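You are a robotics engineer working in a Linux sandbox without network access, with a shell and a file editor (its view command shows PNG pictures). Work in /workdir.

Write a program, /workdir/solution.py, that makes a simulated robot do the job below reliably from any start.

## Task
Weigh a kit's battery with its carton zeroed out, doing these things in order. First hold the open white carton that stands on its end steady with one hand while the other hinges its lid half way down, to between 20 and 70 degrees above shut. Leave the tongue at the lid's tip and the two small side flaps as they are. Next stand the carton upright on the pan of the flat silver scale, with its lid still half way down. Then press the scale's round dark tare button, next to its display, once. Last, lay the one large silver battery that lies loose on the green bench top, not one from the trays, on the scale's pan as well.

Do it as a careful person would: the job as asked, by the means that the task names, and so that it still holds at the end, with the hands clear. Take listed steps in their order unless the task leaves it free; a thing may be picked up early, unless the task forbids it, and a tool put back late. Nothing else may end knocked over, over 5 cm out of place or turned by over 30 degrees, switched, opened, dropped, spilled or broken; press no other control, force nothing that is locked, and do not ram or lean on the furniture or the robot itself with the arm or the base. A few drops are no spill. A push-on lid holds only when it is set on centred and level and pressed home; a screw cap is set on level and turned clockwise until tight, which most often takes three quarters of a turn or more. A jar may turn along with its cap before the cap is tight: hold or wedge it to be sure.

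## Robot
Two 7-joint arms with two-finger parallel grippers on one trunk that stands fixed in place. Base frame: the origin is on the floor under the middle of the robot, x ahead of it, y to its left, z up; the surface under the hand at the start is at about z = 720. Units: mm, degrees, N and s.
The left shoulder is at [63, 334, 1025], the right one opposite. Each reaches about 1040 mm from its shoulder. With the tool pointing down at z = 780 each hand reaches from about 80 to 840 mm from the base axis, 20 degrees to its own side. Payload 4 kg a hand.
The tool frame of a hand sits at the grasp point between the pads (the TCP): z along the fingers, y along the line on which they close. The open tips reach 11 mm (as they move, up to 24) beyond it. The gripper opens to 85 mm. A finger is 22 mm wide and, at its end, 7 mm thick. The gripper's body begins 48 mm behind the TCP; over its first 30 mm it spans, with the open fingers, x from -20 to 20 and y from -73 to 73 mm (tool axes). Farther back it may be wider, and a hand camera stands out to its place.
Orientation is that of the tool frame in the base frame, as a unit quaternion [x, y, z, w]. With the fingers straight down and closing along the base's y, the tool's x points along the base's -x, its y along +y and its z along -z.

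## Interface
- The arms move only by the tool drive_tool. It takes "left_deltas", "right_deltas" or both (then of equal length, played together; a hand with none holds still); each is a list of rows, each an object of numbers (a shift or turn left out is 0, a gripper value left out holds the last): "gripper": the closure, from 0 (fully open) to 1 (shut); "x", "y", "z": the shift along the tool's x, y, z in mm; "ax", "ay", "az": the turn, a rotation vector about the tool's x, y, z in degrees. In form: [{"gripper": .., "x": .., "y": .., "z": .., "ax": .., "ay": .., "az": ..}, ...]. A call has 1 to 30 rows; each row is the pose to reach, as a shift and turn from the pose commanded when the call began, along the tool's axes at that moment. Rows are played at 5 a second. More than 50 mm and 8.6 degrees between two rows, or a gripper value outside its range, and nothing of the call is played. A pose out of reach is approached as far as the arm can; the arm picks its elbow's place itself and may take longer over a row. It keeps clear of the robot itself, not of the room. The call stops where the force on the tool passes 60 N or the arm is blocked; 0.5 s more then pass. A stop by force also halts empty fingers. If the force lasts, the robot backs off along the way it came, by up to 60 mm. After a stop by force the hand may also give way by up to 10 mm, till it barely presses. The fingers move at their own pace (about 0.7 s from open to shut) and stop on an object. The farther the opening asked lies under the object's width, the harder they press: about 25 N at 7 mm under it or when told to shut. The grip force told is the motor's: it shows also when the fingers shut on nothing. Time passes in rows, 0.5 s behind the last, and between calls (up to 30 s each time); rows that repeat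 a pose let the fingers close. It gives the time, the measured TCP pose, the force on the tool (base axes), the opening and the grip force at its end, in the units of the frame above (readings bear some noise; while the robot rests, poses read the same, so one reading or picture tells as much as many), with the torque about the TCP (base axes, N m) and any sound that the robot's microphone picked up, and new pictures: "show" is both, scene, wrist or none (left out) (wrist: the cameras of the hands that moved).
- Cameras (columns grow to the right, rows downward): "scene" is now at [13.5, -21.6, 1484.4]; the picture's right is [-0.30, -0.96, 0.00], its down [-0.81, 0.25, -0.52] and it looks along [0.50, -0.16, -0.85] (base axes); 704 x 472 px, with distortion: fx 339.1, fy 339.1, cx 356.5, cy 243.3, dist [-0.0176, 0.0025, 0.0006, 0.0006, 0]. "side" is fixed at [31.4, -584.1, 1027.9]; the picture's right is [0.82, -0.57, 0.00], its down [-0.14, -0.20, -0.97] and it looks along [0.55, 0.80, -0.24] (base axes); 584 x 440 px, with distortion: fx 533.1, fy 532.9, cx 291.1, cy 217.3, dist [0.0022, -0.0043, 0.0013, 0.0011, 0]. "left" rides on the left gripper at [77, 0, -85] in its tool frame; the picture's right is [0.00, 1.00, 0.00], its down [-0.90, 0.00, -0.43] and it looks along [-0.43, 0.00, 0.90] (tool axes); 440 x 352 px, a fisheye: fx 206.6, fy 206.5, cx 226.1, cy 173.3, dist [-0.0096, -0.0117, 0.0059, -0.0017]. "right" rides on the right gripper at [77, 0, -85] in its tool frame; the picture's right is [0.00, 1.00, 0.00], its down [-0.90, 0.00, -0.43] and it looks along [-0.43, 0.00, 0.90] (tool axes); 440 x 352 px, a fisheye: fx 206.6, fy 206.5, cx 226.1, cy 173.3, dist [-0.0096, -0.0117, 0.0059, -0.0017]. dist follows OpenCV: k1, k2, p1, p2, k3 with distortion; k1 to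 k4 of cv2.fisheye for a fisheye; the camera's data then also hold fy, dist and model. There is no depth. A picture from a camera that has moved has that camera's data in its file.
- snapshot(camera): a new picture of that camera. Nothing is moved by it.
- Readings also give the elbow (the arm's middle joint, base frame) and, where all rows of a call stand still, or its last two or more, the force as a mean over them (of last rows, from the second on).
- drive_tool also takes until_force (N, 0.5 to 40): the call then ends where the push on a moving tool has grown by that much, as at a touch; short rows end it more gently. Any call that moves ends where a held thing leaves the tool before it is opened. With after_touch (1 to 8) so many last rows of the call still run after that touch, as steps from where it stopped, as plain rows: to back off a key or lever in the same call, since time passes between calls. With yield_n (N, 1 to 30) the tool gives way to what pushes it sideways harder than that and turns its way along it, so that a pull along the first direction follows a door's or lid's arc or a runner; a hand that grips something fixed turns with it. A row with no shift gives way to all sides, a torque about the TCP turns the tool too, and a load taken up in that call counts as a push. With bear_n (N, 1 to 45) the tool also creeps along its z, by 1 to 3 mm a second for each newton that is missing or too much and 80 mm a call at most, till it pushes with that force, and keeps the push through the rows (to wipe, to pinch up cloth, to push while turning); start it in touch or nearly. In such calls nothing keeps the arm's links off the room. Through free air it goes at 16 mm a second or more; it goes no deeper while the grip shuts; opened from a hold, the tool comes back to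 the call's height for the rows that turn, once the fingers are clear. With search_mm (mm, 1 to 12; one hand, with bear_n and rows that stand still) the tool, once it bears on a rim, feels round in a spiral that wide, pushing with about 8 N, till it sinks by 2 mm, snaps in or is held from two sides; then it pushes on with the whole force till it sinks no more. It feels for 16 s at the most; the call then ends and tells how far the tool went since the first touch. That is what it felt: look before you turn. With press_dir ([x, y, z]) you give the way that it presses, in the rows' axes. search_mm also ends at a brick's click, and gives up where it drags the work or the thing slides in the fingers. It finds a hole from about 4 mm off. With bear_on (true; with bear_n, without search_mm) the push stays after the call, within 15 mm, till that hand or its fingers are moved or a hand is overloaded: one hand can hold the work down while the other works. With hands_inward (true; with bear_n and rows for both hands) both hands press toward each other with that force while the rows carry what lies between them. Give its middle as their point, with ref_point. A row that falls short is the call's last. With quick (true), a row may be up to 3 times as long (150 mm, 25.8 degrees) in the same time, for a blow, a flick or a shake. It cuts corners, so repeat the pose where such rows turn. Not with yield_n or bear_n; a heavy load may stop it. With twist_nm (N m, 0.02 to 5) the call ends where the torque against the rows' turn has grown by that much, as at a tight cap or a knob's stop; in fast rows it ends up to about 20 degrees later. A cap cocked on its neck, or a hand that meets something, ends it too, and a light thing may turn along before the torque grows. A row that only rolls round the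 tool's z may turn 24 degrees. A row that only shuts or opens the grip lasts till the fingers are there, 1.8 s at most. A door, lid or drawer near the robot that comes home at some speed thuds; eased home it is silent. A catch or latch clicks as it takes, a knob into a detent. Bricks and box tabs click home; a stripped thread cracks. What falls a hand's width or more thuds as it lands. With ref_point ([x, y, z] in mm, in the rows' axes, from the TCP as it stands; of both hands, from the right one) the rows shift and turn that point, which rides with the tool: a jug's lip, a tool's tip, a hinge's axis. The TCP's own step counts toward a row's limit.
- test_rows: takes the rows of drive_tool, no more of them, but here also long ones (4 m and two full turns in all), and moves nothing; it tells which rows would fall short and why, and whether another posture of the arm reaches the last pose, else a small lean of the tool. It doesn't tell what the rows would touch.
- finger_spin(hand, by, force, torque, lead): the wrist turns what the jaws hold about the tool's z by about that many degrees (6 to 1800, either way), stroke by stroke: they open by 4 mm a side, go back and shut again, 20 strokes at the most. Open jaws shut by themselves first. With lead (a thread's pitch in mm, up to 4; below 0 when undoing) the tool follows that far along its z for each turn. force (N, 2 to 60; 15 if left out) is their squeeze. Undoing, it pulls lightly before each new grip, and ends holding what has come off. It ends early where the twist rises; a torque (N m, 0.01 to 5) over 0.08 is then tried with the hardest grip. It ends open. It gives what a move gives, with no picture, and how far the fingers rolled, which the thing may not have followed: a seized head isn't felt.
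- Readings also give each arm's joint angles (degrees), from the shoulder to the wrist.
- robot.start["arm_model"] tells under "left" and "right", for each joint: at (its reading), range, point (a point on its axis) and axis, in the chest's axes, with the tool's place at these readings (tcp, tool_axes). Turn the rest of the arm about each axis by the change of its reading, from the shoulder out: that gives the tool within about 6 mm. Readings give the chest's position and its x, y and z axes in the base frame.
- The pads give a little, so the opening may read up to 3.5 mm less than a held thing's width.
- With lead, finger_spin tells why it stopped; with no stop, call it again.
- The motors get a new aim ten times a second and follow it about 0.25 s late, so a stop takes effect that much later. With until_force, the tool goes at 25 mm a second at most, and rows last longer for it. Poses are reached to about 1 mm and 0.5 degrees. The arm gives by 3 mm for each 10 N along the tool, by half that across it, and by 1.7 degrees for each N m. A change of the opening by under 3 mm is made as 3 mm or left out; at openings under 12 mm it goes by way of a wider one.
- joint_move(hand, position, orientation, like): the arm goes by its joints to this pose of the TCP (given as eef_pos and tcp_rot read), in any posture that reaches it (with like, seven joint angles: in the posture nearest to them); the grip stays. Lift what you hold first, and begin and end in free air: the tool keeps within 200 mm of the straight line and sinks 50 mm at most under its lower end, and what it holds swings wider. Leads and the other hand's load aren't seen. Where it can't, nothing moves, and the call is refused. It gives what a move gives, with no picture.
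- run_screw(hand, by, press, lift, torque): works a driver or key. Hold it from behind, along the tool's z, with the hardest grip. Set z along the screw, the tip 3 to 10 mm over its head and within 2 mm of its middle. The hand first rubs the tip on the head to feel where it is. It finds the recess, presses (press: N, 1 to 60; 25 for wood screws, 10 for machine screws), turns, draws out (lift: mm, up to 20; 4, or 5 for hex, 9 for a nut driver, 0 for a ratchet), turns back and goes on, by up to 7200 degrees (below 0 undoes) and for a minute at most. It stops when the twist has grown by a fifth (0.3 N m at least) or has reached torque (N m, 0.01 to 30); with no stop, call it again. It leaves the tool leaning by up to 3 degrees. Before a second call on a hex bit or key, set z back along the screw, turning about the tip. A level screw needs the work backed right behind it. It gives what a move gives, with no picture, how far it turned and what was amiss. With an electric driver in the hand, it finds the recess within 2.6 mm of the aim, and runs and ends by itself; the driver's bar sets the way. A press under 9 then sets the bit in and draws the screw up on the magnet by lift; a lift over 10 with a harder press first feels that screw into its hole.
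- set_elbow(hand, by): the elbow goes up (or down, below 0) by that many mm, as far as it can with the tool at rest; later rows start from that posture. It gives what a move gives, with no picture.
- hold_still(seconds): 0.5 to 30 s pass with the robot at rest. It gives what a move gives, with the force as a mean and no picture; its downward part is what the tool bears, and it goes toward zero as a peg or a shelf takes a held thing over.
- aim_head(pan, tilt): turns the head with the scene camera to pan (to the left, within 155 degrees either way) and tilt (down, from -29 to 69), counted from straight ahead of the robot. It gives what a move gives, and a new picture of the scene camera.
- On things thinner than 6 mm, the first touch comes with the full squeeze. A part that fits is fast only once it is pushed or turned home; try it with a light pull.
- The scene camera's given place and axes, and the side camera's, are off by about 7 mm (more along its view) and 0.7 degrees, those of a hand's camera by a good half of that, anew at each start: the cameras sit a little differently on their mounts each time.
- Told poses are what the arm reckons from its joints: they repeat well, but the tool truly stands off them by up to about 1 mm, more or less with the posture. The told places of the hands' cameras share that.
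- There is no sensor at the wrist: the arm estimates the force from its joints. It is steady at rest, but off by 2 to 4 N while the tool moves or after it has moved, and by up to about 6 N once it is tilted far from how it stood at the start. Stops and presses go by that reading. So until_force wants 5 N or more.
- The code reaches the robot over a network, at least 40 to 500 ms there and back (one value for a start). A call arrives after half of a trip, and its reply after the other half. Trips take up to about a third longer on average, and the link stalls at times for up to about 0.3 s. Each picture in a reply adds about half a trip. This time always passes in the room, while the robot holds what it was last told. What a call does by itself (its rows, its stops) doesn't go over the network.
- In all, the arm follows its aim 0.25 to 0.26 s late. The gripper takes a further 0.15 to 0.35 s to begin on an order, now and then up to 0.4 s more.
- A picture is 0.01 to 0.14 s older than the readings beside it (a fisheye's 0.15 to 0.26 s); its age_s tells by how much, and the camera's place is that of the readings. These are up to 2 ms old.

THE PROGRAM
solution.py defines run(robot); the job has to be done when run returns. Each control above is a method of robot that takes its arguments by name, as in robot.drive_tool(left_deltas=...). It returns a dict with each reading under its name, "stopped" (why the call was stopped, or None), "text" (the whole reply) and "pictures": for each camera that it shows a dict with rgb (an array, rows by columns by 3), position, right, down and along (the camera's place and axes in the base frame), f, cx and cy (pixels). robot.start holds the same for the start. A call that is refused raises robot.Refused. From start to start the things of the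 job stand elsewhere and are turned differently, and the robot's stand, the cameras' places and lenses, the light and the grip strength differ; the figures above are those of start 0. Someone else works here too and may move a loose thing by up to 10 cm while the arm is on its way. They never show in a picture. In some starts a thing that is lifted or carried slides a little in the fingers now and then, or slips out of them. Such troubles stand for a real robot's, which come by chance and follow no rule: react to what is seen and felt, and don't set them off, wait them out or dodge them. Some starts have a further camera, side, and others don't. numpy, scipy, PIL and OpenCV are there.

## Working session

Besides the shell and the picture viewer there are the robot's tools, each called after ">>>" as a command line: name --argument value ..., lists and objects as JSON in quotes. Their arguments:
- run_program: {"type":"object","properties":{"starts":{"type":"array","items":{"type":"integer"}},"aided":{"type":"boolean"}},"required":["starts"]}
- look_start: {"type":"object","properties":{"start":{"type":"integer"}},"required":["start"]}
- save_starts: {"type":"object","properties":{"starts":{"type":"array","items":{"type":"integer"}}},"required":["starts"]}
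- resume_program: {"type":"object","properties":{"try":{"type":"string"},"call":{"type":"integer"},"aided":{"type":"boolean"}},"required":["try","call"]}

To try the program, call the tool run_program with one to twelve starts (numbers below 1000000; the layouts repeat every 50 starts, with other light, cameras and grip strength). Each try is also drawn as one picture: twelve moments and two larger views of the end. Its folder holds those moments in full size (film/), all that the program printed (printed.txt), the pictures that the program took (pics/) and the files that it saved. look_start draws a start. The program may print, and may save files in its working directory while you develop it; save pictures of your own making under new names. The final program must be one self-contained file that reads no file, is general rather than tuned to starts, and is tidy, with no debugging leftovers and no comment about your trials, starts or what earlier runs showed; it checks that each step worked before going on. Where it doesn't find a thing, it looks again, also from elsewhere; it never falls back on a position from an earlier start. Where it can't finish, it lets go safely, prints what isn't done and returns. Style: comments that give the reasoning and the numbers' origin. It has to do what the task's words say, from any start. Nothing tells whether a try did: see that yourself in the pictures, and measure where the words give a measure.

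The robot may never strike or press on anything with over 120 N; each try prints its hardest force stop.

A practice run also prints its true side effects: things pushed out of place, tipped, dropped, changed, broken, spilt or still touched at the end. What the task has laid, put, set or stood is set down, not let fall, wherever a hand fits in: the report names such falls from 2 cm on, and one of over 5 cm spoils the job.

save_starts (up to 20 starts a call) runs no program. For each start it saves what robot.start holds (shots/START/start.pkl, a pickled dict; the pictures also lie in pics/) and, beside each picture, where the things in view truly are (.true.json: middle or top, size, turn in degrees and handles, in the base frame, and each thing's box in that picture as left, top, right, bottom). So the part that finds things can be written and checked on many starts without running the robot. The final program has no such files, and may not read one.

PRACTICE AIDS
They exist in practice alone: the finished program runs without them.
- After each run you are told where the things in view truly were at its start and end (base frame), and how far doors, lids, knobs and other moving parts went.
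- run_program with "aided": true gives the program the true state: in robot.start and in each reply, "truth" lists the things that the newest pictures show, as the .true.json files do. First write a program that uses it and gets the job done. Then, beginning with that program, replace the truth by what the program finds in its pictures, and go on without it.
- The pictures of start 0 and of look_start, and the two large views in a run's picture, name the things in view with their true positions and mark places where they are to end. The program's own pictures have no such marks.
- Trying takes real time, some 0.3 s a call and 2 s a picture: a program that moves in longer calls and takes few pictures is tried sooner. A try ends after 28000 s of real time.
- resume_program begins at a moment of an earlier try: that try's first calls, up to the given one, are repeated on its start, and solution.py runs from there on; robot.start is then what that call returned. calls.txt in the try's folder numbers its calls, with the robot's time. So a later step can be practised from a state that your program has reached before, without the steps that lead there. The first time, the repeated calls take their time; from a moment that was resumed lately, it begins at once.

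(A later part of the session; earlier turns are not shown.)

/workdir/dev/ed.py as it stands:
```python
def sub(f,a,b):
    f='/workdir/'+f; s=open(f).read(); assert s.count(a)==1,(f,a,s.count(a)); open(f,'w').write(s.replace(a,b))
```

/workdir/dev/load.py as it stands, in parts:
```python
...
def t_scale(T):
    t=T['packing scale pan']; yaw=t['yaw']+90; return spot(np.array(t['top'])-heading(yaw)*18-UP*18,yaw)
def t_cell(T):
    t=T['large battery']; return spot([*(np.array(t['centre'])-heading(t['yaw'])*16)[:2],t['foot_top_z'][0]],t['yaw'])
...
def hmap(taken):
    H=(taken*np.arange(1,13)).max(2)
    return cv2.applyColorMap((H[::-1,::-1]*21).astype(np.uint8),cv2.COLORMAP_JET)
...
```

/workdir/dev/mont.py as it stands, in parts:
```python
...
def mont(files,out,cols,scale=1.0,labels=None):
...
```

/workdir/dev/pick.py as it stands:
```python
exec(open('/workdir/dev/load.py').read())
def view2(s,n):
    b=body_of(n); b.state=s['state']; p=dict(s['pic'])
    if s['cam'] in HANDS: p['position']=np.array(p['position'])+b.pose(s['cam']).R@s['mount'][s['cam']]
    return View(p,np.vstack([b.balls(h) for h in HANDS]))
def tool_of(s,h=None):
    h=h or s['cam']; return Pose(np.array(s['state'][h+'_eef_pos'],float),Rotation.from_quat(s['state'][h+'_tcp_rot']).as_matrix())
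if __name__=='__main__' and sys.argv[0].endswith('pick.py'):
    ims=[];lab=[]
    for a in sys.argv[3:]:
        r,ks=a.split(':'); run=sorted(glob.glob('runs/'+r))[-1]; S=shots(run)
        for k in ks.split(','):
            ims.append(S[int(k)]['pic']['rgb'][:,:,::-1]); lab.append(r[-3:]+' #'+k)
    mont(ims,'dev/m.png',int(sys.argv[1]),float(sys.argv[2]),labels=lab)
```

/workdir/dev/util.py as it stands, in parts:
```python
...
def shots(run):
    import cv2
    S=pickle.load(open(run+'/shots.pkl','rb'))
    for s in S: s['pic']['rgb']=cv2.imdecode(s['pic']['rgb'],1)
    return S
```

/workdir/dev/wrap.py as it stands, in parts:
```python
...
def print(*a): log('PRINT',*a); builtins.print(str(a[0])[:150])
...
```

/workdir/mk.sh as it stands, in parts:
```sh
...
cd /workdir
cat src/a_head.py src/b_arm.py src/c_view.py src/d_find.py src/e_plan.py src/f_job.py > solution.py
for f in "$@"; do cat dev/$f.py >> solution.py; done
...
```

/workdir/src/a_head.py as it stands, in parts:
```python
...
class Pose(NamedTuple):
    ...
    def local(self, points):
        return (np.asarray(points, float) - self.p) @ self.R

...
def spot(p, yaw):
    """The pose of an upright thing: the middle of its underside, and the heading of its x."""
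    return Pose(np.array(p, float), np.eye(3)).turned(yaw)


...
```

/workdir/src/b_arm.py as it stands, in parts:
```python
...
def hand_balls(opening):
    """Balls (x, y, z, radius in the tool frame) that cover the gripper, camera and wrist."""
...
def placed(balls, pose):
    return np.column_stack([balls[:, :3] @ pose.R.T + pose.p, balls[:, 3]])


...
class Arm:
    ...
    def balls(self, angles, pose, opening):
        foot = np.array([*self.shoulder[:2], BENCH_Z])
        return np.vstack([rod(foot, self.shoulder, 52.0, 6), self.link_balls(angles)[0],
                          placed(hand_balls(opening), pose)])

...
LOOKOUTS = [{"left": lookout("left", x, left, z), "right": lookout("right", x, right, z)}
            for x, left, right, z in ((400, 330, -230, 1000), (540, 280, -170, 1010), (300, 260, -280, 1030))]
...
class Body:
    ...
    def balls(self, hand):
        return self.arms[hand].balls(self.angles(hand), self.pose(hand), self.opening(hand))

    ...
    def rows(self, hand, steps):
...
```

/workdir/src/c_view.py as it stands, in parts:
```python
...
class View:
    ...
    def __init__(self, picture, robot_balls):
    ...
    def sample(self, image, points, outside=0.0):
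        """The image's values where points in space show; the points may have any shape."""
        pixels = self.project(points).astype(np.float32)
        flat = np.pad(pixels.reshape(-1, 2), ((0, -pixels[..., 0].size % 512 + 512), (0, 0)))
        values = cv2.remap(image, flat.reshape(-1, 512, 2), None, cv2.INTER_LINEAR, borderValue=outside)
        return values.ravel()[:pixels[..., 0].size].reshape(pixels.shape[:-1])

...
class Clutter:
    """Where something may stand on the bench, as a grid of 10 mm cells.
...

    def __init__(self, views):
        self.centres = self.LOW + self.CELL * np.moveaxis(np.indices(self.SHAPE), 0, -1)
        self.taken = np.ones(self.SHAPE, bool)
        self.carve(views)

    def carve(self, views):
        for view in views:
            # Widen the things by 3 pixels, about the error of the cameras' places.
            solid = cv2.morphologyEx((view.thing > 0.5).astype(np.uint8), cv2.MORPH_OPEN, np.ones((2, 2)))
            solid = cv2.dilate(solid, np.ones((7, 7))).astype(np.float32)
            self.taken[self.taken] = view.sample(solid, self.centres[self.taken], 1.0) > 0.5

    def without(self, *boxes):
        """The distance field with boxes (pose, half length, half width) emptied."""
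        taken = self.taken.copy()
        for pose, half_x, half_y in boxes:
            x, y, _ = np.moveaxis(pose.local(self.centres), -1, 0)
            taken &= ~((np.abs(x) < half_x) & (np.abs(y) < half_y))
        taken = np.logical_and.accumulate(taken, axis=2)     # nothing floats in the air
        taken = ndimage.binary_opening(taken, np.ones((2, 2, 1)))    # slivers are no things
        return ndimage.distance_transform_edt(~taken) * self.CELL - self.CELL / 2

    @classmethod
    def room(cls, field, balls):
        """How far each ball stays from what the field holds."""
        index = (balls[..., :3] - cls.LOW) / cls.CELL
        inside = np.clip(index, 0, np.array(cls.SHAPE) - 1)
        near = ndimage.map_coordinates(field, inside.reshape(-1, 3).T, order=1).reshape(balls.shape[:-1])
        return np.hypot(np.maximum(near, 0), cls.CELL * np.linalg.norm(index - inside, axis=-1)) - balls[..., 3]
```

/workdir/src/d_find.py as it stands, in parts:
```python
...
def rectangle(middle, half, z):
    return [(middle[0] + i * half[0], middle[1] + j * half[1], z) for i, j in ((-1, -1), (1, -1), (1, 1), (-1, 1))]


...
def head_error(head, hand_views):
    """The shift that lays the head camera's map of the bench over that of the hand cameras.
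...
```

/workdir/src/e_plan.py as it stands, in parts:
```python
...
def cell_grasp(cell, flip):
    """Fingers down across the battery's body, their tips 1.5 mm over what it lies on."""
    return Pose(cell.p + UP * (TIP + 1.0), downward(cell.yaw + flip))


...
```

View /workdir/dev/m.png

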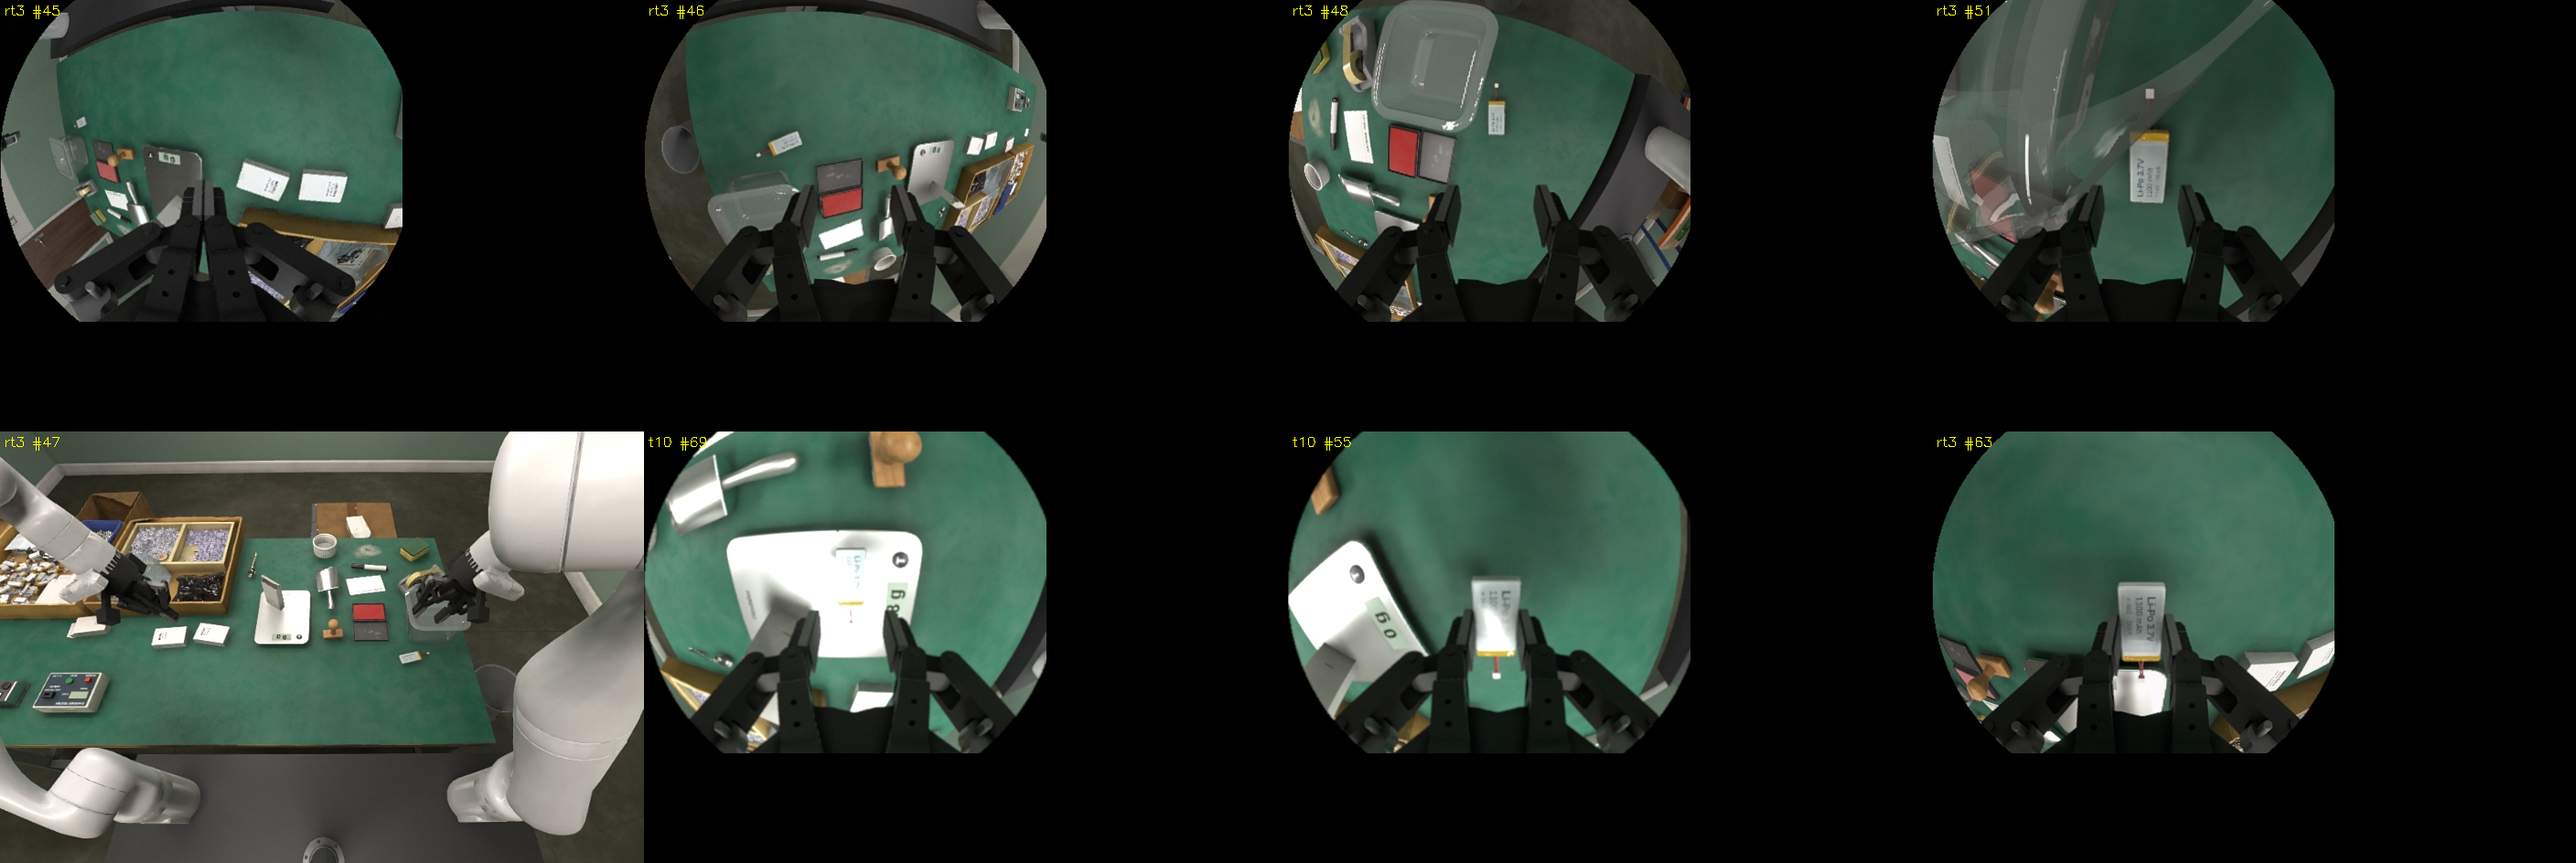

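```bash
cd /workdir; cat > dev/t.py <<'EOF'
exec(open('/workdir/dev/pick.py').read())
S=shots('runs/010_start3'); n=3
V=[view2(s,n) for s in S[45:49]]; V[2].place+=head_error(V[2],V[:2])
ims=[cv2.cvtColor((v.thing*255).astype(np.uint8),cv2.COLOR_GRAY2BGR)[:400,-450:] for v in (V[1],V[2],V[3])]
def boxes(im,k):
    for c,h in (((560,-335),(81,88)),((530,-30),(16,31)),((446,-262),(4,4))):
        p=lambda x,y:(int((112-(y+520)/10-.5)*k),int((82-(x-100)/10-.5)*k))
        cv2.rectangle(im,p(c[0]-h[0],c[1]-h[1]),p(c[0]+h[0],c[1]+h[1]),(255,255,255),1)
    return im[150:,-450:]
C=Clutter(V[:3])
for stage in range(2):
    if stage: C.carve(V[3:])
    t=C.taken.copy(); a=np.logical_and.accumulate(t,axis=2)
    g=t.copy()
    for z in range(1,12): g[:,:,z]&=ndimage.binary_dilation(g[:,:,z-1],np.ones((3,3)))
    for m in (t,a,g): ims.append(boxes(cv2.resize(hmap(m),None,fx=7,fy=7,interpolation=cv2.INTER_NEAREST),7))
mont(ims,'dev/m.png',3)
EOF
python dev/t.py
```

```text
(no output)
```

View /workdir/dev/m.png

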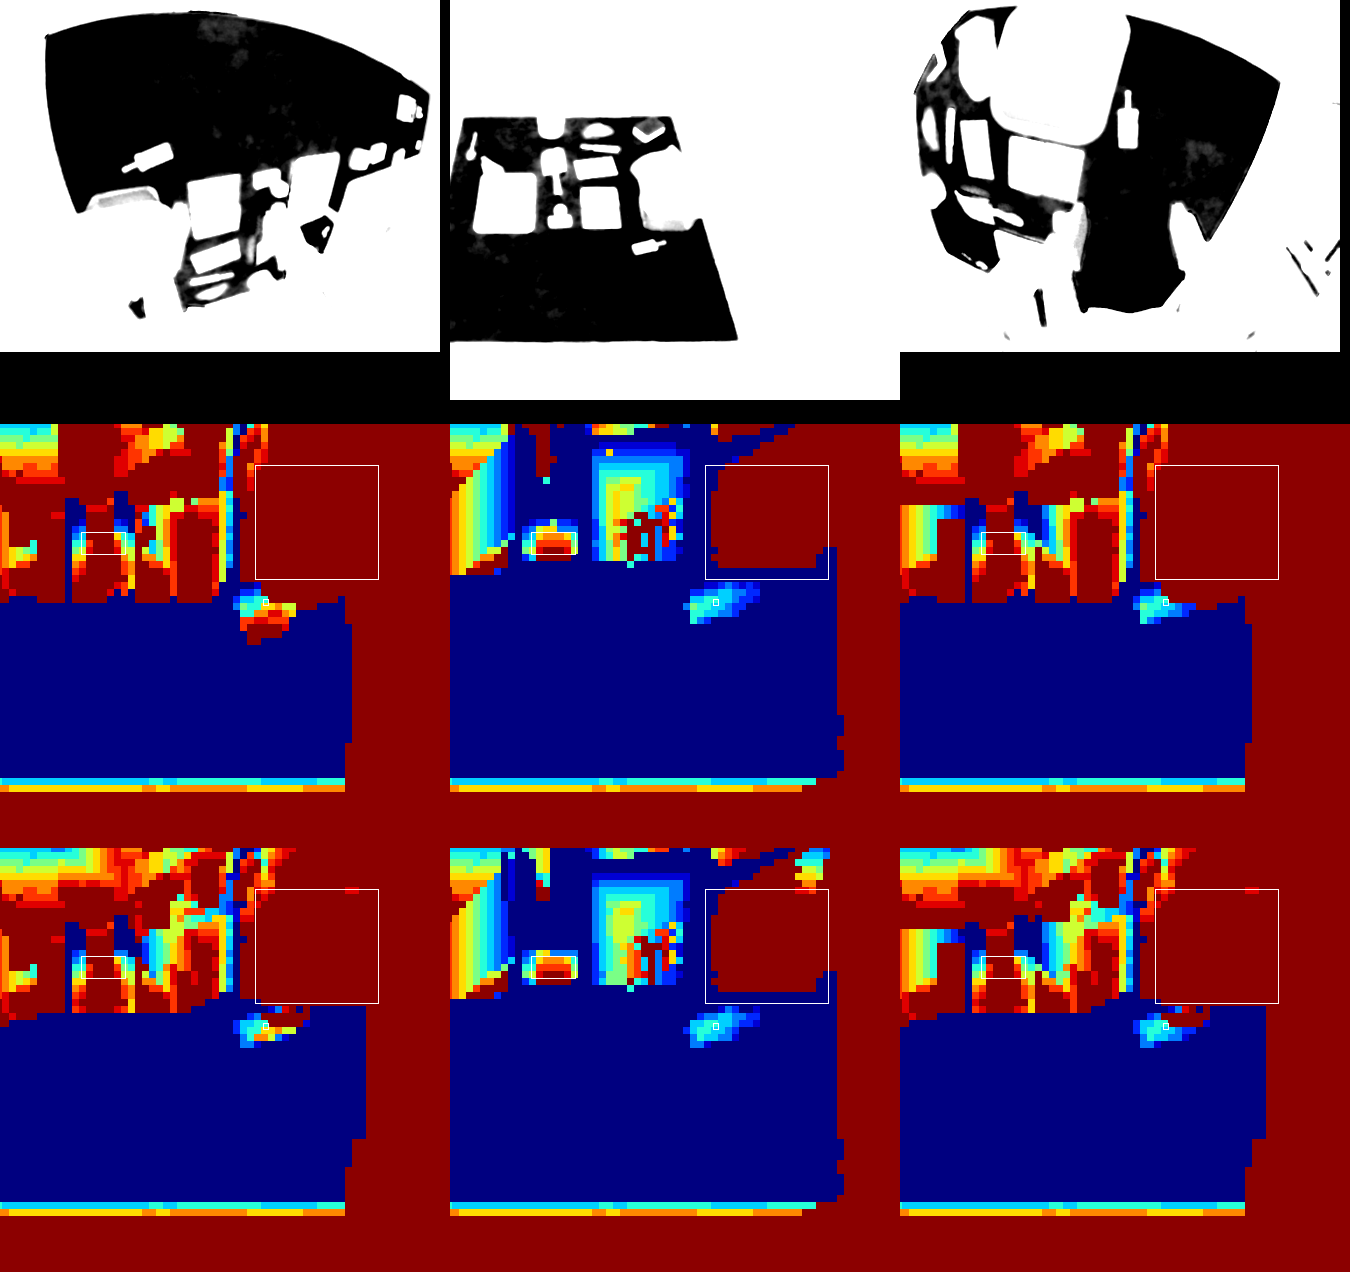

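```bash
cd /workdir; python - <<'EOF'
exec(open('/workdir/dev/ed.py').read())
s=open('src/c_view.py').read()
a=s.index('    def __init__(self, views):\n        self.centres'); b=s.index('    @classmethod')
s=s[:a]+'''    def __init__(self, views):
        self.centres = self.LOW + self.CELL * np.moveaxis(np.indices(self.SHAPE), 0, -1)
        taken = np.ones(self.SHAPE, bool)
        for view in views:
            # Widen the things by 3 pixels, about the error of the cameras' places.
            solid = cv2.morphologyEx((view.thing > 0.5).astype(np.uint8), cv2.MORPH_OPEN, np.ones((2, 2)))
            solid = cv2.dilate(solid, np.ones((7, 7))).astype(np.float32)
            taken[taken] = view.sample(solid, self.centres[taken], 1.0) > 0.5
        # Nothing floats in the air, but a tub may widen upward, by one cell in four.
        for z in range(1, self.SHAPE[2]):
            below = taken[..., z - 1]
            taken[..., z] &= below if z % 4 else ndimage.binary_dilation(below, np.ones((3, 3)))
        self.taken = ndimage.binary_opening(taken, np.ones((2, 2, 1)))       # slivers are no things

    def without(self, *boxes):
        """The distance field, less the columns that stand in boxes (pose, half length, half width, height)."""
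        taken = self.taken.copy()
        for pose, half_x, half_y, height in boxes:
            x, y, z = np.moveaxis(pose.local(self.centres), -1, 0)
            taller = np.any(taken & (z > height), axis=2, keepdims=True)
            taken &= taller | (np.abs(x) > half_x) | (np.abs(y) > half_y)
        return ndimage.distance_transform_edt(~taken) * self.CELL - self.CELL / 2

'''+s[b:]
open('src/c_view.py','w').write(s)
EOF
cat >> dev/pick.py <<'EOF'
OBST=('rubber stamp','clear kit tub','kit tub lid','sealed kit carton','ink pad','parts scoop','tape dispenser')
def true_room(T,balls):
    best=(999,'')
    for t in T:
        if t['name'] in OBST and 'size' in t:
            P=spot(t['centre'],t['yaw']); d=(np.linalg.norm(np.maximum(np.abs(P.local(balls[...,:3]))-np.array(t['size'])/2,0),axis=-1)-balls[...,3]).min()
            best=min(best,(round(float(d)),t['name'].split()[-1]))
    return best
def things_of(n):
    out=[]
    for f in glob.glob(f'/workdir/shots/{n%50}/pics/*.true.json'):
        d=json.load(open(f)); out+=d if isinstance(d,list) else d['things']
    return out
def surveys(run):
    n=int(run.split('start')[1]); S=shots(run); out=[]
    for k,s in enumerate(S):
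        if s['cam']=='scene' and (s['tag'] in('look_round','<listcomp>') or s['tag'].startswith('survey')) and k>=2 and S[k-2]['cam']=='left':
            if np.linalg.norm(tool_of(s,'left').p-LOOKOUTS[0]['left'].p)>10: continue
            V=[view2(x,n) for x in S[k-2:k+1]]; V[2].place+=head_error(V[2],V[:2]); out.append((k,V,s['truth']))
    return n,out
EOF
cat > dev/t.py <<'EOF'
exec(open('/workdir/dev/pick.py').read())
rng=np.random.default_rng(1); rows=[]
for run in sorted(glob.glob('runs/0[01][09]_start*')):
    if not os.path.exists(run+'/shots.pkl'): continue
    n,L=surveys(run); Th=things_of(n)
    for k,V,T in L[1:-1]:
        c=t_cell(T); sc=t_scale(T)
        if c.p[2]>725: continue
        C=Clutter(V); f=C.without((c,85,45,60),(sc,130,105,999))
        print(run[5:],k,c.p[:2].round(),[(round(Clutter.room(f,b).min()),true_room(Th,b)) for b in (placed(hand_balls(52),cell_grasp(c,fl)) for fl in (0,180))])
    for i in range(400):
        q=spot([rng.uniform(380,600),rng.uniform(-340,0),720],rng.uniform(0,360)); b=placed(hand_balls(52),cell_grasp(q,0))
        tr=true_room(Th,b)
        if -15<tr[0]<60 and np.linalg.norm(q.p-c.p)>150: rows.append((tr[1],tr[0],Clutter.room(f,b).min()-tr[0]))
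for name in set(r[0] for r in rows):
    e=np.array([r[2] for r in rows if r[0]==name]); print(name,len(e),np.percentile(e,[1,10,50,90,99,100]))
EOF
time python dev/t.py
```

```text
009_start0 22 [248. -88.] [(2, (205, 'pad')), (2, (205, 'pad'))]
009_start0 42 [248. -88.] [(0, (205, 'pad')), (0, (205, 'pad'))]
009_start0 48 [248. -88.] [(-2, (205, 'pad')), (-2, (205, 'pad'))]
009_start11 47 [ 344. -107.] [(-5, (163, 'lid')), (-7, (224, 'stamp'))]
009_start11 66 [ 344. -107.] [(-5, (163, 'lid')), (-13, (224, 'stamp'))]
009_start11 88 [ 344. -107.] [(-5, (163, 'lid')), (-13, (224, 'stamp'))]
009_start2 11 [ 375. -160.] [(62, (92, 'lid')), (82, (92, 'lid'))]
009_start2 48 [ 375. -160.] [(82, (92, 'lid')), (82, (92, 'lid'))]
009_start2 54 [ 375. -160.] [(82, (92, 'lid')), (82, (92, 'lid'))]
009_start8 30 [331.  58.] [(71, (131, 'stamp')), (68, (107, 'stamp'))]
009_start8 36 [331.  58.] [(71, (131, 'stamp')), (68, (107, 'stamp'))]
010_start1 30 [ 357. -134.] [(72, (122, 'stamp')), (16, (70, 'stamp'))]
010_start1 36 [ 357. -134.] [(72, (122, 'stamp')), (16, (70, 'stamp'))]
010_start10 41 [ 409. -227.] [(61, (60, 'tub')), (61, (60, 'tub'))]
010_start10 47 [ 409. -227.] [(61, (60, 'tub')), (61, (60, 'tub'))]
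010_start12 33 [ 429. -147.] [(10, (58, 'lid')), (-16, (58, 'lid'))]
010_start12 39 [ 429. -147.] [(10, (58, 'lid')), (-16, (58, 'lid'))]
010_start3 34 [ 425. -200.] [(-8, (8, 'lid')), (-8, (27, 'lid'))]
010_start3 40 [ 425. -200.] [(-7, (8, 'lid')), (-7, (27, 'lid'))]
010_start4 33 [496. -99.] [(-20, (4, 'stamp')), (-20, (4, 'stamp'))]
010_start4 39 [496. -99.] [(-20, (4, 'stamp')), (-20, (4, 'stamp'))]
010_start5 38 [ 345. -133.] [(43, (167, 'stamp')), (58, (112, 'lid'))]
010_start5 44 [ 345. -133.] [(46, (167, 'stamp')), (58, (112, 'lid'))]
010_start6 35 [ 420. -133.] [(-6, (47, 'stamp')), (22, (61, 'tub'))]
010_start6 41 [ 420. -133.] [(-6, (47, 'stamp')), (12, (61, 'tub'))]
010_start7 30 [259. -26.] [(34, (154, 'stamp')), (-16, (215, 'stamp'))]
010_start7 36 [259. -26.] [(34, (154, 'stamp')), (-16, (215, 'stamp'))]
tub 210 [-63.6 -36.7  -4.3   6.5  11.1  11.9]
scoop 25 [-19.4 -15.2  -6.    2.    6.5   6.9]
stamp 441 [-54.3 -41.  -22.   -9.   -2.3   1.6]
lid 295 [-67.2 -30.4  -4.3   5.6  10.   10.8]
pad 592 [-50.6 -33.1 -16.   -6.8  -3.1  -1. ]
real	0m13.955s
user	0m14.221s
sys	0m1.695s
```

```bash
cd /workdir; ls; ls src dev; wc -l src/*; cat mk.sh; cat src/a_head.py
```

```text
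dev
mk.sh
pics
runs
shots
solution.py
src
start0
dev:
base.py
cam.py
e1.py
e2.py
ed.py
f_job_aided.py
k1.py
kin.py
kin0.py
load.py
m.png
m2.png
mont.py
pick.py
plan_test.py
plan_test2.py
show.py
start_const.py
summ.py
summ2.py
t.py
t_close.py
util.py
wrap.py

src:
a_head.py
b_arm.py
c_view.py
d_find.py
e_plan.py
f_job.py
  144 src/a_head.py
  319 src/b_arm.py
  105 src/c_view.py
  360 src/d_find.py
  348 src/e_plan.py
  450 src/f_job.py
 1726 total
#!/bin/sh
cd /workdir
cat src/a_head.py src/b_arm.py src/c_view.py src/d_find.py src/e_plan.py src/f_job.py > solution.py
for f in "$@"; do cat dev/$f.py >> solution.py; done
python -c "exec(open('solution.py').read())"
"""Weigh a kit's battery with its carton zeroed out.

One hand grips the carton's body from its narrow side, the shut fingers of the other
push the lid half way down, and the first hand stands the carton on the pan. Then one
hand presses the tare button and lays the battery beside the carton. Things are found
by fitting their outlines to the pictures, and are looked at again just before they are
touched. Units are mm, degrees and N, in the base frame unless said otherwise.
"""
import math
from typing import NamedTuple

import cv2
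import numpy as np
from scipy import ndimage
from scipy.spatial.transform import Rotation, Slerp

HANDS = ("left", "right")
CAMERAS = (*HANDS, "scene")
UP = np.array([0.0, 0.0, 1.0])
BENCH_Z = 720.0          # from the robot's description; descents onto it are force-guarded

# Sizes of the things, as measured on them.
CARTON_W, CARTON_D, CARTON_H = 62.0, 22.0, 98.0
LID_LENGTH, TONGUE_LENGTH = 21.0, 12.0       # the tongue carries on in the lid's plane
LID_OPEN = 118.0         # the open lid leans back by this much from shut
FLAP_LENGTH, FLAP_LEAN = 13.0, 10.0
SCALE_L, SCALE_W, SCALE_H, SCALE_CORNER = 220.0, 170.0, 18.0, 18.0
# Places on the scale from its middle: x points away from the display, y to the left.
PAN_MIDDLE, PAN_HALF = np.array([18.0, 0.0]), np.array([70.0, 73.0])
BUTTON_AT, BUTTON_RADIUS, BUTTON_RISE = np.array([-86.0, -55.0]), 9.0, 3.0
DISPLAY_AT, DISPLAY_HALF = np.array([-86.0, 0.0]), np.array([12.0, 30.0])
CELL_L, CELL_W, CELL_H = 62.0, 29.0, 9.0     # the battery's body
CELL_TAPE = 6.0          # yellow tape covers this much of one end
CELL_LEAD = 32.0         # wire and plug stand out this far from the taped end
PAN_Z = BENCH_Z + SCALE_H

TIP = 24.0               # nearly shut fingertips reach this far beyond the TCP
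FULL_OPENING = 85.0


class Trouble(Exception):
    """A step did not work; the message says what was seen or felt."""


# --------------------------------------------------------------------------- geometry

class Pose(NamedTuple):
    """The pose of a tool or a thing: its place, and a matrix whose columns are its x, y and z."""
    p: np.ndarray
    R: np.ndarray

    def shifted(self, by):
        return Pose(self.p + by, self.R)

    def backed(self, mm):
        return Pose(self.p - mm * self.R[:, 2], self.R)

    def at_height(self, z):
        return Pose(np.array([self.p[0], self.p[1], z]), self.R)

    def world(self, points):
        return np.asarray(points, float) @ self.R.T + self.p

    def local(self, points):
        return (np.asarray(points, float) - self.p) @ self.R

    def holding(self, pose):
        """A pose that is given in this one's frame, in the base frame."""
        return Pose(self.world(pose.p), self.R @ pose.R)

    def within(self, frame):
        return Pose(frame.local(self.p), frame.R.T @ self.R)

    def turned(self, angle):
        return Pose(self.p, Rotation.from_euler("z", angle, degrees=True).as_matrix() @ self.R)

    @property
    def yaw(self):
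        return math.degrees(math.atan2(self.R[1, 0] - self.R[0, 1], self.R[0, 0] + self.R[1, 1]))

    @property
    def tilt(self):
        return math.degrees(math.acos(min(1.0, self.R[2, 2])))


def spot(p, yaw):
    """The pose of an upright thing: the middle of its underside, and the heading of its x."""
    return Pose(np.array(p, float), np.eye(3)).turned(yaw)


def unit(v):
    v = np.asarray(v, float)
    return v / (np.linalg.norm(v, axis=-1, keepdims=True) + 1e-12)


def cos(angle):
    return np.cos(np.radians(angle))


def sin(angle):
    return np.sin(np.radians(angle))


def heading(angle):
    return np.stack([cos(angle), sin(angle), 0.0 * angle], axis=-1)


def wrap(angle):
    return (angle + 180.0) % 360.0 - 180.0


def tool_axes(z, x):
    """Axes with the fingers along z and the camera's side as near to x as can be."""
    z = unit(z)
    x = unit(x - z * np.dot(x, z))
    return np.column_stack([x, np.cross(z, x), z])


def aimed(azimuth, pitch):
    """Fingers pointing along azimuth and down by pitch, closing level, camera on top."""
    ahead = heading(azimuth)
    return tool_axes(ahead * cos(pitch) - UP * sin(pitch), ahead * sin(pitch) + UP * cos(pitch))


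def downward(camera_side):
    """Fingers straight down, with the camera on the side that this heading points to."""
    return aimed(camera_side, 90.0)


def turn_between(a, b):
    return math.degrees(Rotation.from_matrix(a.R.T @ b.R).magnitude())


def in_steps(poses, step, turn):
    """The straight way through the poses, cut into steps of at most so many mm and degrees."""
    out = [poses[0]]
    for a, b in zip(poses, poses[1:]):
        count = max(1, math.ceil(max(np.linalg.norm(b.p - a.p) / step, turn_between(a, b) / turn)))
        shares = np.arange(1, count + 1) / count
        turns = Slerp([0, 1], Rotation.from_matrix([a.R, b.R]))(shares).as_matrix()
        out += [Pose(a.p + (b.p - a.p) * s, R) for s, R in zip(shares, turns)]
    return out
```

```bash
cd /workdir; cat src/b_arm.py
```

```text
# --------------------------------------------------------------------------- the arms

def hand_balls(opening):
    """Balls (x, y, z, radius in the tool frame) that cover the gripper, camera and wrist."""
    half = opening / 2
    balls = [(0, 0, -70, 26), (-5, 0, -105, 43), (0, 0, -140, 44), (85, 0, -100, 26)]
    balls += [(0, 0, z, 47) for z in (-185, -230, -270, -310)]
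    for side in (1, -1):
        balls += [(0, side * (half + 5), 11, 12), (0, side * (half + 7), -10, 14),
                  (0, side * (half + 16), -35, 18), (0, side * (46 + half / 6), -62, 20),
                  (55, side * 28, -158, 22)]
    return np.array(balls, float)


def placed(balls, pose):
    return np.column_stack([balls[:, :3] @ pose.R.T + pose.p, balls[:, 3]])


def rod(a, b, radius, count):
    """Balls along the line from a to b; a and b may be stacks of points."""
    shares = np.linspace(0, 1, count)[:, None]
    centres = np.asarray(a)[..., None, :] * (1 - shares) + np.asarray(b)[..., None, :] * shares
    return np.concatenate([centres, np.full(centres.shape[:-1] + (1,), radius)], axis=-1)


def gap(a, b):
    """The least distance between two sets of balls; a may be a stack of sets."""
    apart = np.linalg.norm(a[..., :, None, :3] - b[:, :3], axis=-1)
    return (apart - a[..., :, None, 3] - b[:, 3]).min(axis=(-1, -2))


# The post that carries the head, as the hand cameras show it.
MAST = rod([-35.0, 0.0, BENCH_Z], [-35.0, 0.0, 1500.0], 40.0, 16)


class Arm:
    """An arm as a ball shoulder, a hinge elbow and a ball wrist.

    The real joints are offset by some 6 mm, which changes the angles by 2 to 3 degrees:
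    good enough to choose postures that stay well inside the joints' ranges.
    """

    def __init__(self, start, hand):
        model = start["arm_model"][hand]
        turn, shift, points, axes = np.eye(3), np.zeros(3), [], []
        for angle, point, axis in zip(model["at"], model["point"], model["axis"]):
            # Turn every joint back to zero, where the arm stands straight up.
            points.append(turn @ point + shift)
            axes.append(turn @ unit(axis))
            back = Rotation.from_rotvec(-angle * unit(axis), degrees=True).as_matrix()
            shift = turn @ (point - back @ point) + shift
            turn = turn @ back
        self.signs = np.round(np.sum(axes, axis=1))
        self.ranges = np.array(model["range"], float)
        self.shoulder = points[1] + start["chest position"]
        self.upper = points[3][2] - points[1][2]
        self.fore = points[5][2] - points[3][2]
        self.hand = (turn @ model["tcp"] + shift)[2] - points[5][2]
        self.tool_at_zero = np.round(turn @ np.array(model["tool_axes"]).T)

    def postures(self, pose):
        """All sets of joint angles for a pose, with the elbow swung round in 4 degree steps."""
        wrist = pose.p - pose.R[:, 2] * self.hand
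        span = np.linalg.norm(wrist - self.shoulder)
        if not self.upper - self.fore + 20 < span < self.upper + self.fore - 10:
            return np.zeros((0, 7))
        line = (wrist - self.shoulder) / span
        along = (span ** 2 + self.upper ** 2 - self.fore ** 2) / (2 * span)
        high = unit(UP - line * line[2] + 1e-6)
        swing = np.arange(0, 360, 4)[:, None]
        out = cos(swing) * high + sin(swing) * np.cross(line, high)
        elbow = self.shoulder + along * line + math.sqrt(self.upper ** 2 - along ** 2) * out
        upper, fore = unit(elbow - self.shoulder), unit(wrist - elbow)
        hinge = unit(np.cross(upper, fore))
        at_shoulder = np.stack([np.cross(hinge, upper), hinge, upper], axis=2)
        at_wrist = np.stack([np.cross(hinge, fore), hinge, fore], axis=1) @ pose.R @ self.tool_at_zero.T
        bend = np.arccos(np.sum(upper * fore, axis=1))[:, None]

        def ball_joint(m, s):
            return np.column_stack([np.arctan2(s * m[:, 1, 2], s * m[:, 0, 2]),
                                    s * np.arccos(np.clip(m[:, 2, 2], -1, 1)),
                                    np.arctan2(s * m[:, 2, 1], -s * m[:, 2, 0])])

        return self.signs * np.degrees(np.vstack([
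            np.hstack([ball_joint(at_shoulder, i), bend, ball_joint(at_wrist, j)])
            for i in (1, -1) for j in (1, -1)]))

    def chain(self, angles):
        """Elbow, wrist and TCP for each row of joint angles."""
        angles = np.atleast_2d(angles) * self.signs
        upper = Rotation.from_euler("ZYZ", angles[:, :3], degrees=True)
        fore = upper * Rotation.from_euler("YZ", angles[:, 3:5], degrees=True)
        hand = fore * Rotation.from_euler("YZ", angles[:, 5:], degrees=True)
        elbow = self.shoulder + upper.apply(UP * self.upper)
        wrist = elbow + fore.apply(UP * self.fore)
        return elbow, wrist, wrist + hand.apply(UP * self.hand)

    def link_balls(self, angles):
        elbow, wrist, _ = self.chain(angles)
        shoulder = np.broadcast_to(self.shoulder, elbow.shape)
        return np.concatenate([rod(shoulder, elbow, 52.0, 7), rod(elbow, wrist, 50.0, 6)], axis=1)

    def balls(self, angles, pose, opening):
        foot = np.array([*self.shoulder[:2], BENCH_Z])
        return np.vstack([rod(foot, self.shoulder, 52.0, 6), self.link_balls(angles)[0],
                          placed(hand_balls(opening), pose)])

    def margin(self, angles):
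        return np.minimum(angles - self.ranges[:, 0], self.ranges[:, 1] - angles).min(axis=-1)

    def follow(self, angles, poses):
        """Joint angles (pose, posture, joint) along a way, moving as little as the robot does."""
        trail = []
        for pose in poses:
            options = self.postures(pose)
            if len(options) == 0:
                return None
            change = wrap(options[None] - angles[:, None])
            nearest = (change ** 2).sum(axis=2).argmin(axis=1)
            angles = angles + change[np.arange(len(angles)), nearest]
            trail.append(angles)
        return np.array(trail)


def shortfall(have, want, none):
    """A cost that is 0 while there is as much as wanted and grows to 100 where it is used up."""
    return 100.0 * np.maximum(0.0, (want - have) / (want - none)) ** 2


class Route(NamedTuple):
    """A planned way: its cost (100 and more is not fit to run) and its joint angles."""
    cost: float
    poses: list
    trail: np.ndarray


NO_ROUTE = Route(math.inf, [], np.zeros((0, 7)))
ARM_FLOOR = BENCH_Z + 125.0      # the tallest things on the bench end below this


def plan_route(arm, poses, now, others, opening, keep_posture=False):
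    """The best posture in which to run through the poses, clear of the balls in others."""
    steps = in_steps(poses, 45.0, 12.0)
    if keep_posture:
        starts = np.array([now], float)
    else:
        starts = arm.postures(steps[0])[::2]
        starts = starts[arm.margin(starts) > 10]
        if len(starts):
            starts = starts[arm.chain(starts)[0][:, 2] > ARM_FLOOR + 70]
    trail = arm.follow(starts, steps) if len(starts) else None
    if trail is None:
        return NO_ROUTE
    others = np.vstack([others, MAST])
    links = arm.link_balls(trail.reshape(-1, 7))
    lowest = (links[..., 2] - links[..., 3]).min(axis=1)
    cost = (shortfall(arm.margin(trail), 35.0, 6.0)
            + shortfall(lowest, ARM_FLOOR + 25, ARM_FLOOR - 15).reshape(trail.shape[:2])
            + shortfall(links[:, 6, 2], ARM_FLOOR + 220, ARM_FLOOR).reshape(trail.shape[:2])
            + shortfall(gap(links, others), 90.0, 15.0).reshape(trail.shape[:2])).max(axis=0)
    # A joint that must race between two steps marks a singular posture.
    if len(trail) > 1:
        cost += shortfall(-np.abs(np.diff(trail, axis=0)).max(axis=(0, 2)), -22.0, -50.0)
    if not keep_posture:
        # The arm gets there by its joints: prefer a short swing that keeps the elbow high.
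        swing = now + np.linspace(0, 1, 7)[:, None, None] * (starts - now)
        dip = np.min([p[:, 2] for p in arm.chain(swing.reshape(-1, 7))], axis=0)
        cost += 0.5 * shortfall(dip.reshape(7, -1).min(axis=0), ARM_FLOOR + 90, ARM_FLOOR)
        cost += 0.03 * np.linalg.norm(starts - now, axis=1)
    hands = np.array([placed(hand_balls(opening), pose) for pose in steps])
    best = int(np.argmin(cost))
    return Route(float(cost[best] + shortfall(gap(hands, others).min(), 25.0, -5.0)), poses, trail[:, best])


def lookout(hand, x, y, z):
    """Fingers down but leaning in from the hand's own side, so that its camera sees the middle."""
    inward = -1.0 if hand == "left" else 1.0
    return Pose(np.array([x, y, z], float), tool_axes([0, 0.4 * inward, -1], -heading(0)))


# Pairs of places from which the hands look at the bench: over all things, and out of the
# head camera's view of the work. The later ones see behind what hides things from the first.
LOOKOUTS = [{"left": lookout("left", x, left, z), "right": lookout("right", x, right, z)}
            for x, left, right, z in ((400, 330, -230, 1000), (540, 280, -170, 1010), (300, 260, -280, 1030))]
# While one hand works alone the other stands out to its side, beyond all that is to be reached.
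PARK = {"left": lookout("left", 360, 540, 1030), "right": lookout("right", 360, -520, 1030)}


class Refusal(Trouble):
    """The robot would not do a move, and nothing has moved."""


class Body:
    """The robot's controls, with its newest readings."""

    def __init__(self, robot):
        self.robot = robot
        self.state = robot.start
        self.arms = {hand: Arm(robot.start, hand) for hand in HANDS}
        # How far each camera sits off its told place; for a hand's, in the tool's axes.
        self.mount = {camera: np.zeros(3) for camera in CAMERAS}
        self.parked = {}
        for hand, arm in self.arms.items():
            angles = plan_route(arm, [PARK[hand]], self.angles(hand), MAST, FULL_OPENING).trail[0]
            self.parked[hand] = arm.balls(angles, PARK[hand], FULL_OPENING)

    def call(self, control, **arguments):
        try:
            reply = getattr(self.robot, control)(**arguments)
        except self.robot.Refused as refusal:
            raise Refusal(f"{control} was refused: {refusal}") from None
        if "left_eef_pos" in reply:
            self.state = reply
        return reply

    def pose(self, hand):
        return Pose(np.array(self.state[hand + "_eef_pos"], float),
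                    Rotation.from_quat(self.state[hand + "_tcp_rot"]).as_matrix())

    def angles(self, hand):
        return np.array(self.state[hand + "_joint angles"], float)

    def opening(self, hand):
        return float(self.state[hand + "_opening"])

    def balls(self, hand):
        return self.arms[hand].balls(self.angles(hand), self.pose(hand), self.opening(hand))

    def plan(self, hand, poses, opening, keep_posture=False):
        return plan_route(self.arms[hand], poses, self.angles(hand), self.balls(other(hand)),
                          opening, keep_posture)

    def plan_alone(self, hand, poses, opening):
        """A route for a hand once the other is parked."""
        return plan_route(self.arms[hand], poses, self.angles(hand), self.parked[other(hand)], opening)

    def rows(self, hand, steps):
        here = self.pose(hand)
        rows = []
        for pose in steps:
            shift = here.R.T @ (pose.p - here.p)
            turn = Rotation.from_matrix(here.R.T @ pose.R).as_rotvec(degrees=True)
            rows.append(dict(zip(("x", "y", "z", "ax", "ay", "az"), map(float, (*shift, *turn)))))
        return rows

    def drive(self, hand, poses, step=35.0, turn=6.0, **guards):
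        """Move straight through the poses; gives why the robot stopped early, or None."""
        steps = in_steps([self.pose(hand), *poses], step, turn)[1:]
        steps.append(steps[-1])              # a repeated row lets the arm settle
        for first in range(0, len(steps), 28):
            rows = {hand + "_deltas": self.rows(hand, steps[first:first + 28])}
            # A row out of reach would be approached off the line, so ask beforehand.
            answer = self.call("test_rows", **rows)["text"]
            if "every row is in reach" not in answer:
                raise Refusal(f"the {hand} hand cannot go that way: {answer}")
            stopped = self.call("drive_tool", **rows, **guards)["stopped"]
            if stopped:
                return stopped
        return None

    def move(self, hand, poses, step=35.0, turn=6.0):
        """Like drive, for ways on which nothing should be met."""
        stopped = self.drive(hand, poses, step, turn)
        if stopped:
            raise Trouble(f"the {hand} hand was stopped: {stopped}")

    def swing(self, hand, route):
        """Go by the joints to the first pose of a route, in the posture planned for it."""
        if route.cost == math.inf:
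            raise Refusal(f"the {hand} arm has no posture for that place")
        first = route.poses[0]
        stopped = self.call("joint_move", hand=hand, position=first.p.tolist(),
                            orientation=Rotation.from_matrix(first.R).as_quat().tolist(),
                            like=route.trail[0].tolist())["stopped"]
        if stopped:
            raise Trouble(f"the {hand} arm was stopped: {stopped}")

    def enter(self, hand, route):
        """Swing to a route's start; in two halves if the robot finds one swing too wide."""
        try:
            self.swing(hand, route)
        except Refusal:
            if route.cost == math.inf:
                raise
            way = in_steps([self.pose(hand), route.poses[0]], 20.0, 5.0)
            halfway = way[len(way) // 2]
            halfway = halfway.shifted(heading(0) * max(0.0, 430.0 - halfway.p[0]) + UP * 30.0)
            self.swing(hand, self.plan(hand, [halfway], self.opening(hand)))
            self.swing(hand, route)

    def send(self, hand, pose):
        """From one place high over the bench to another: straight, if the posture allows it."""
        here = self.pose(hand)
        if np.linalg.norm(here.p - pose.p) < 5 and turn_between(here, pose) < 3:
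            return
        if self.plan(hand, [here, pose], FULL_OPENING, keep_posture=True).cost < 40:
            try:
                return self.move(hand, [pose], 45.0, 8.0)
            except Refusal:
                pass
        self.enter(hand, self.plan(hand, [pose], FULL_OPENING))

    def grip(self, hand, opening):
        row = {"gripper": float(np.clip(1 - opening / FULL_OPENING, 0, 1))}
        self.call("drive_tool", **{hand + "_deltas": [row, row]})
        return self.opening(hand)

    def look(self, camera, *hiding):
        """A new view; besides the arms, further sets of balls may hide things from it."""
        picture = self.call("snapshot", camera=camera)["pictures"][camera]
        view = View(picture, np.vstack([*(self.balls(hand) for hand in HANDS), *hiding]))
        view.place += self.pose(camera).R @ self.mount[camera] if camera in HANDS else self.mount[camera]
        return view


def other(hand):
    return HANDS[1 - HANDS.index(hand)]
```

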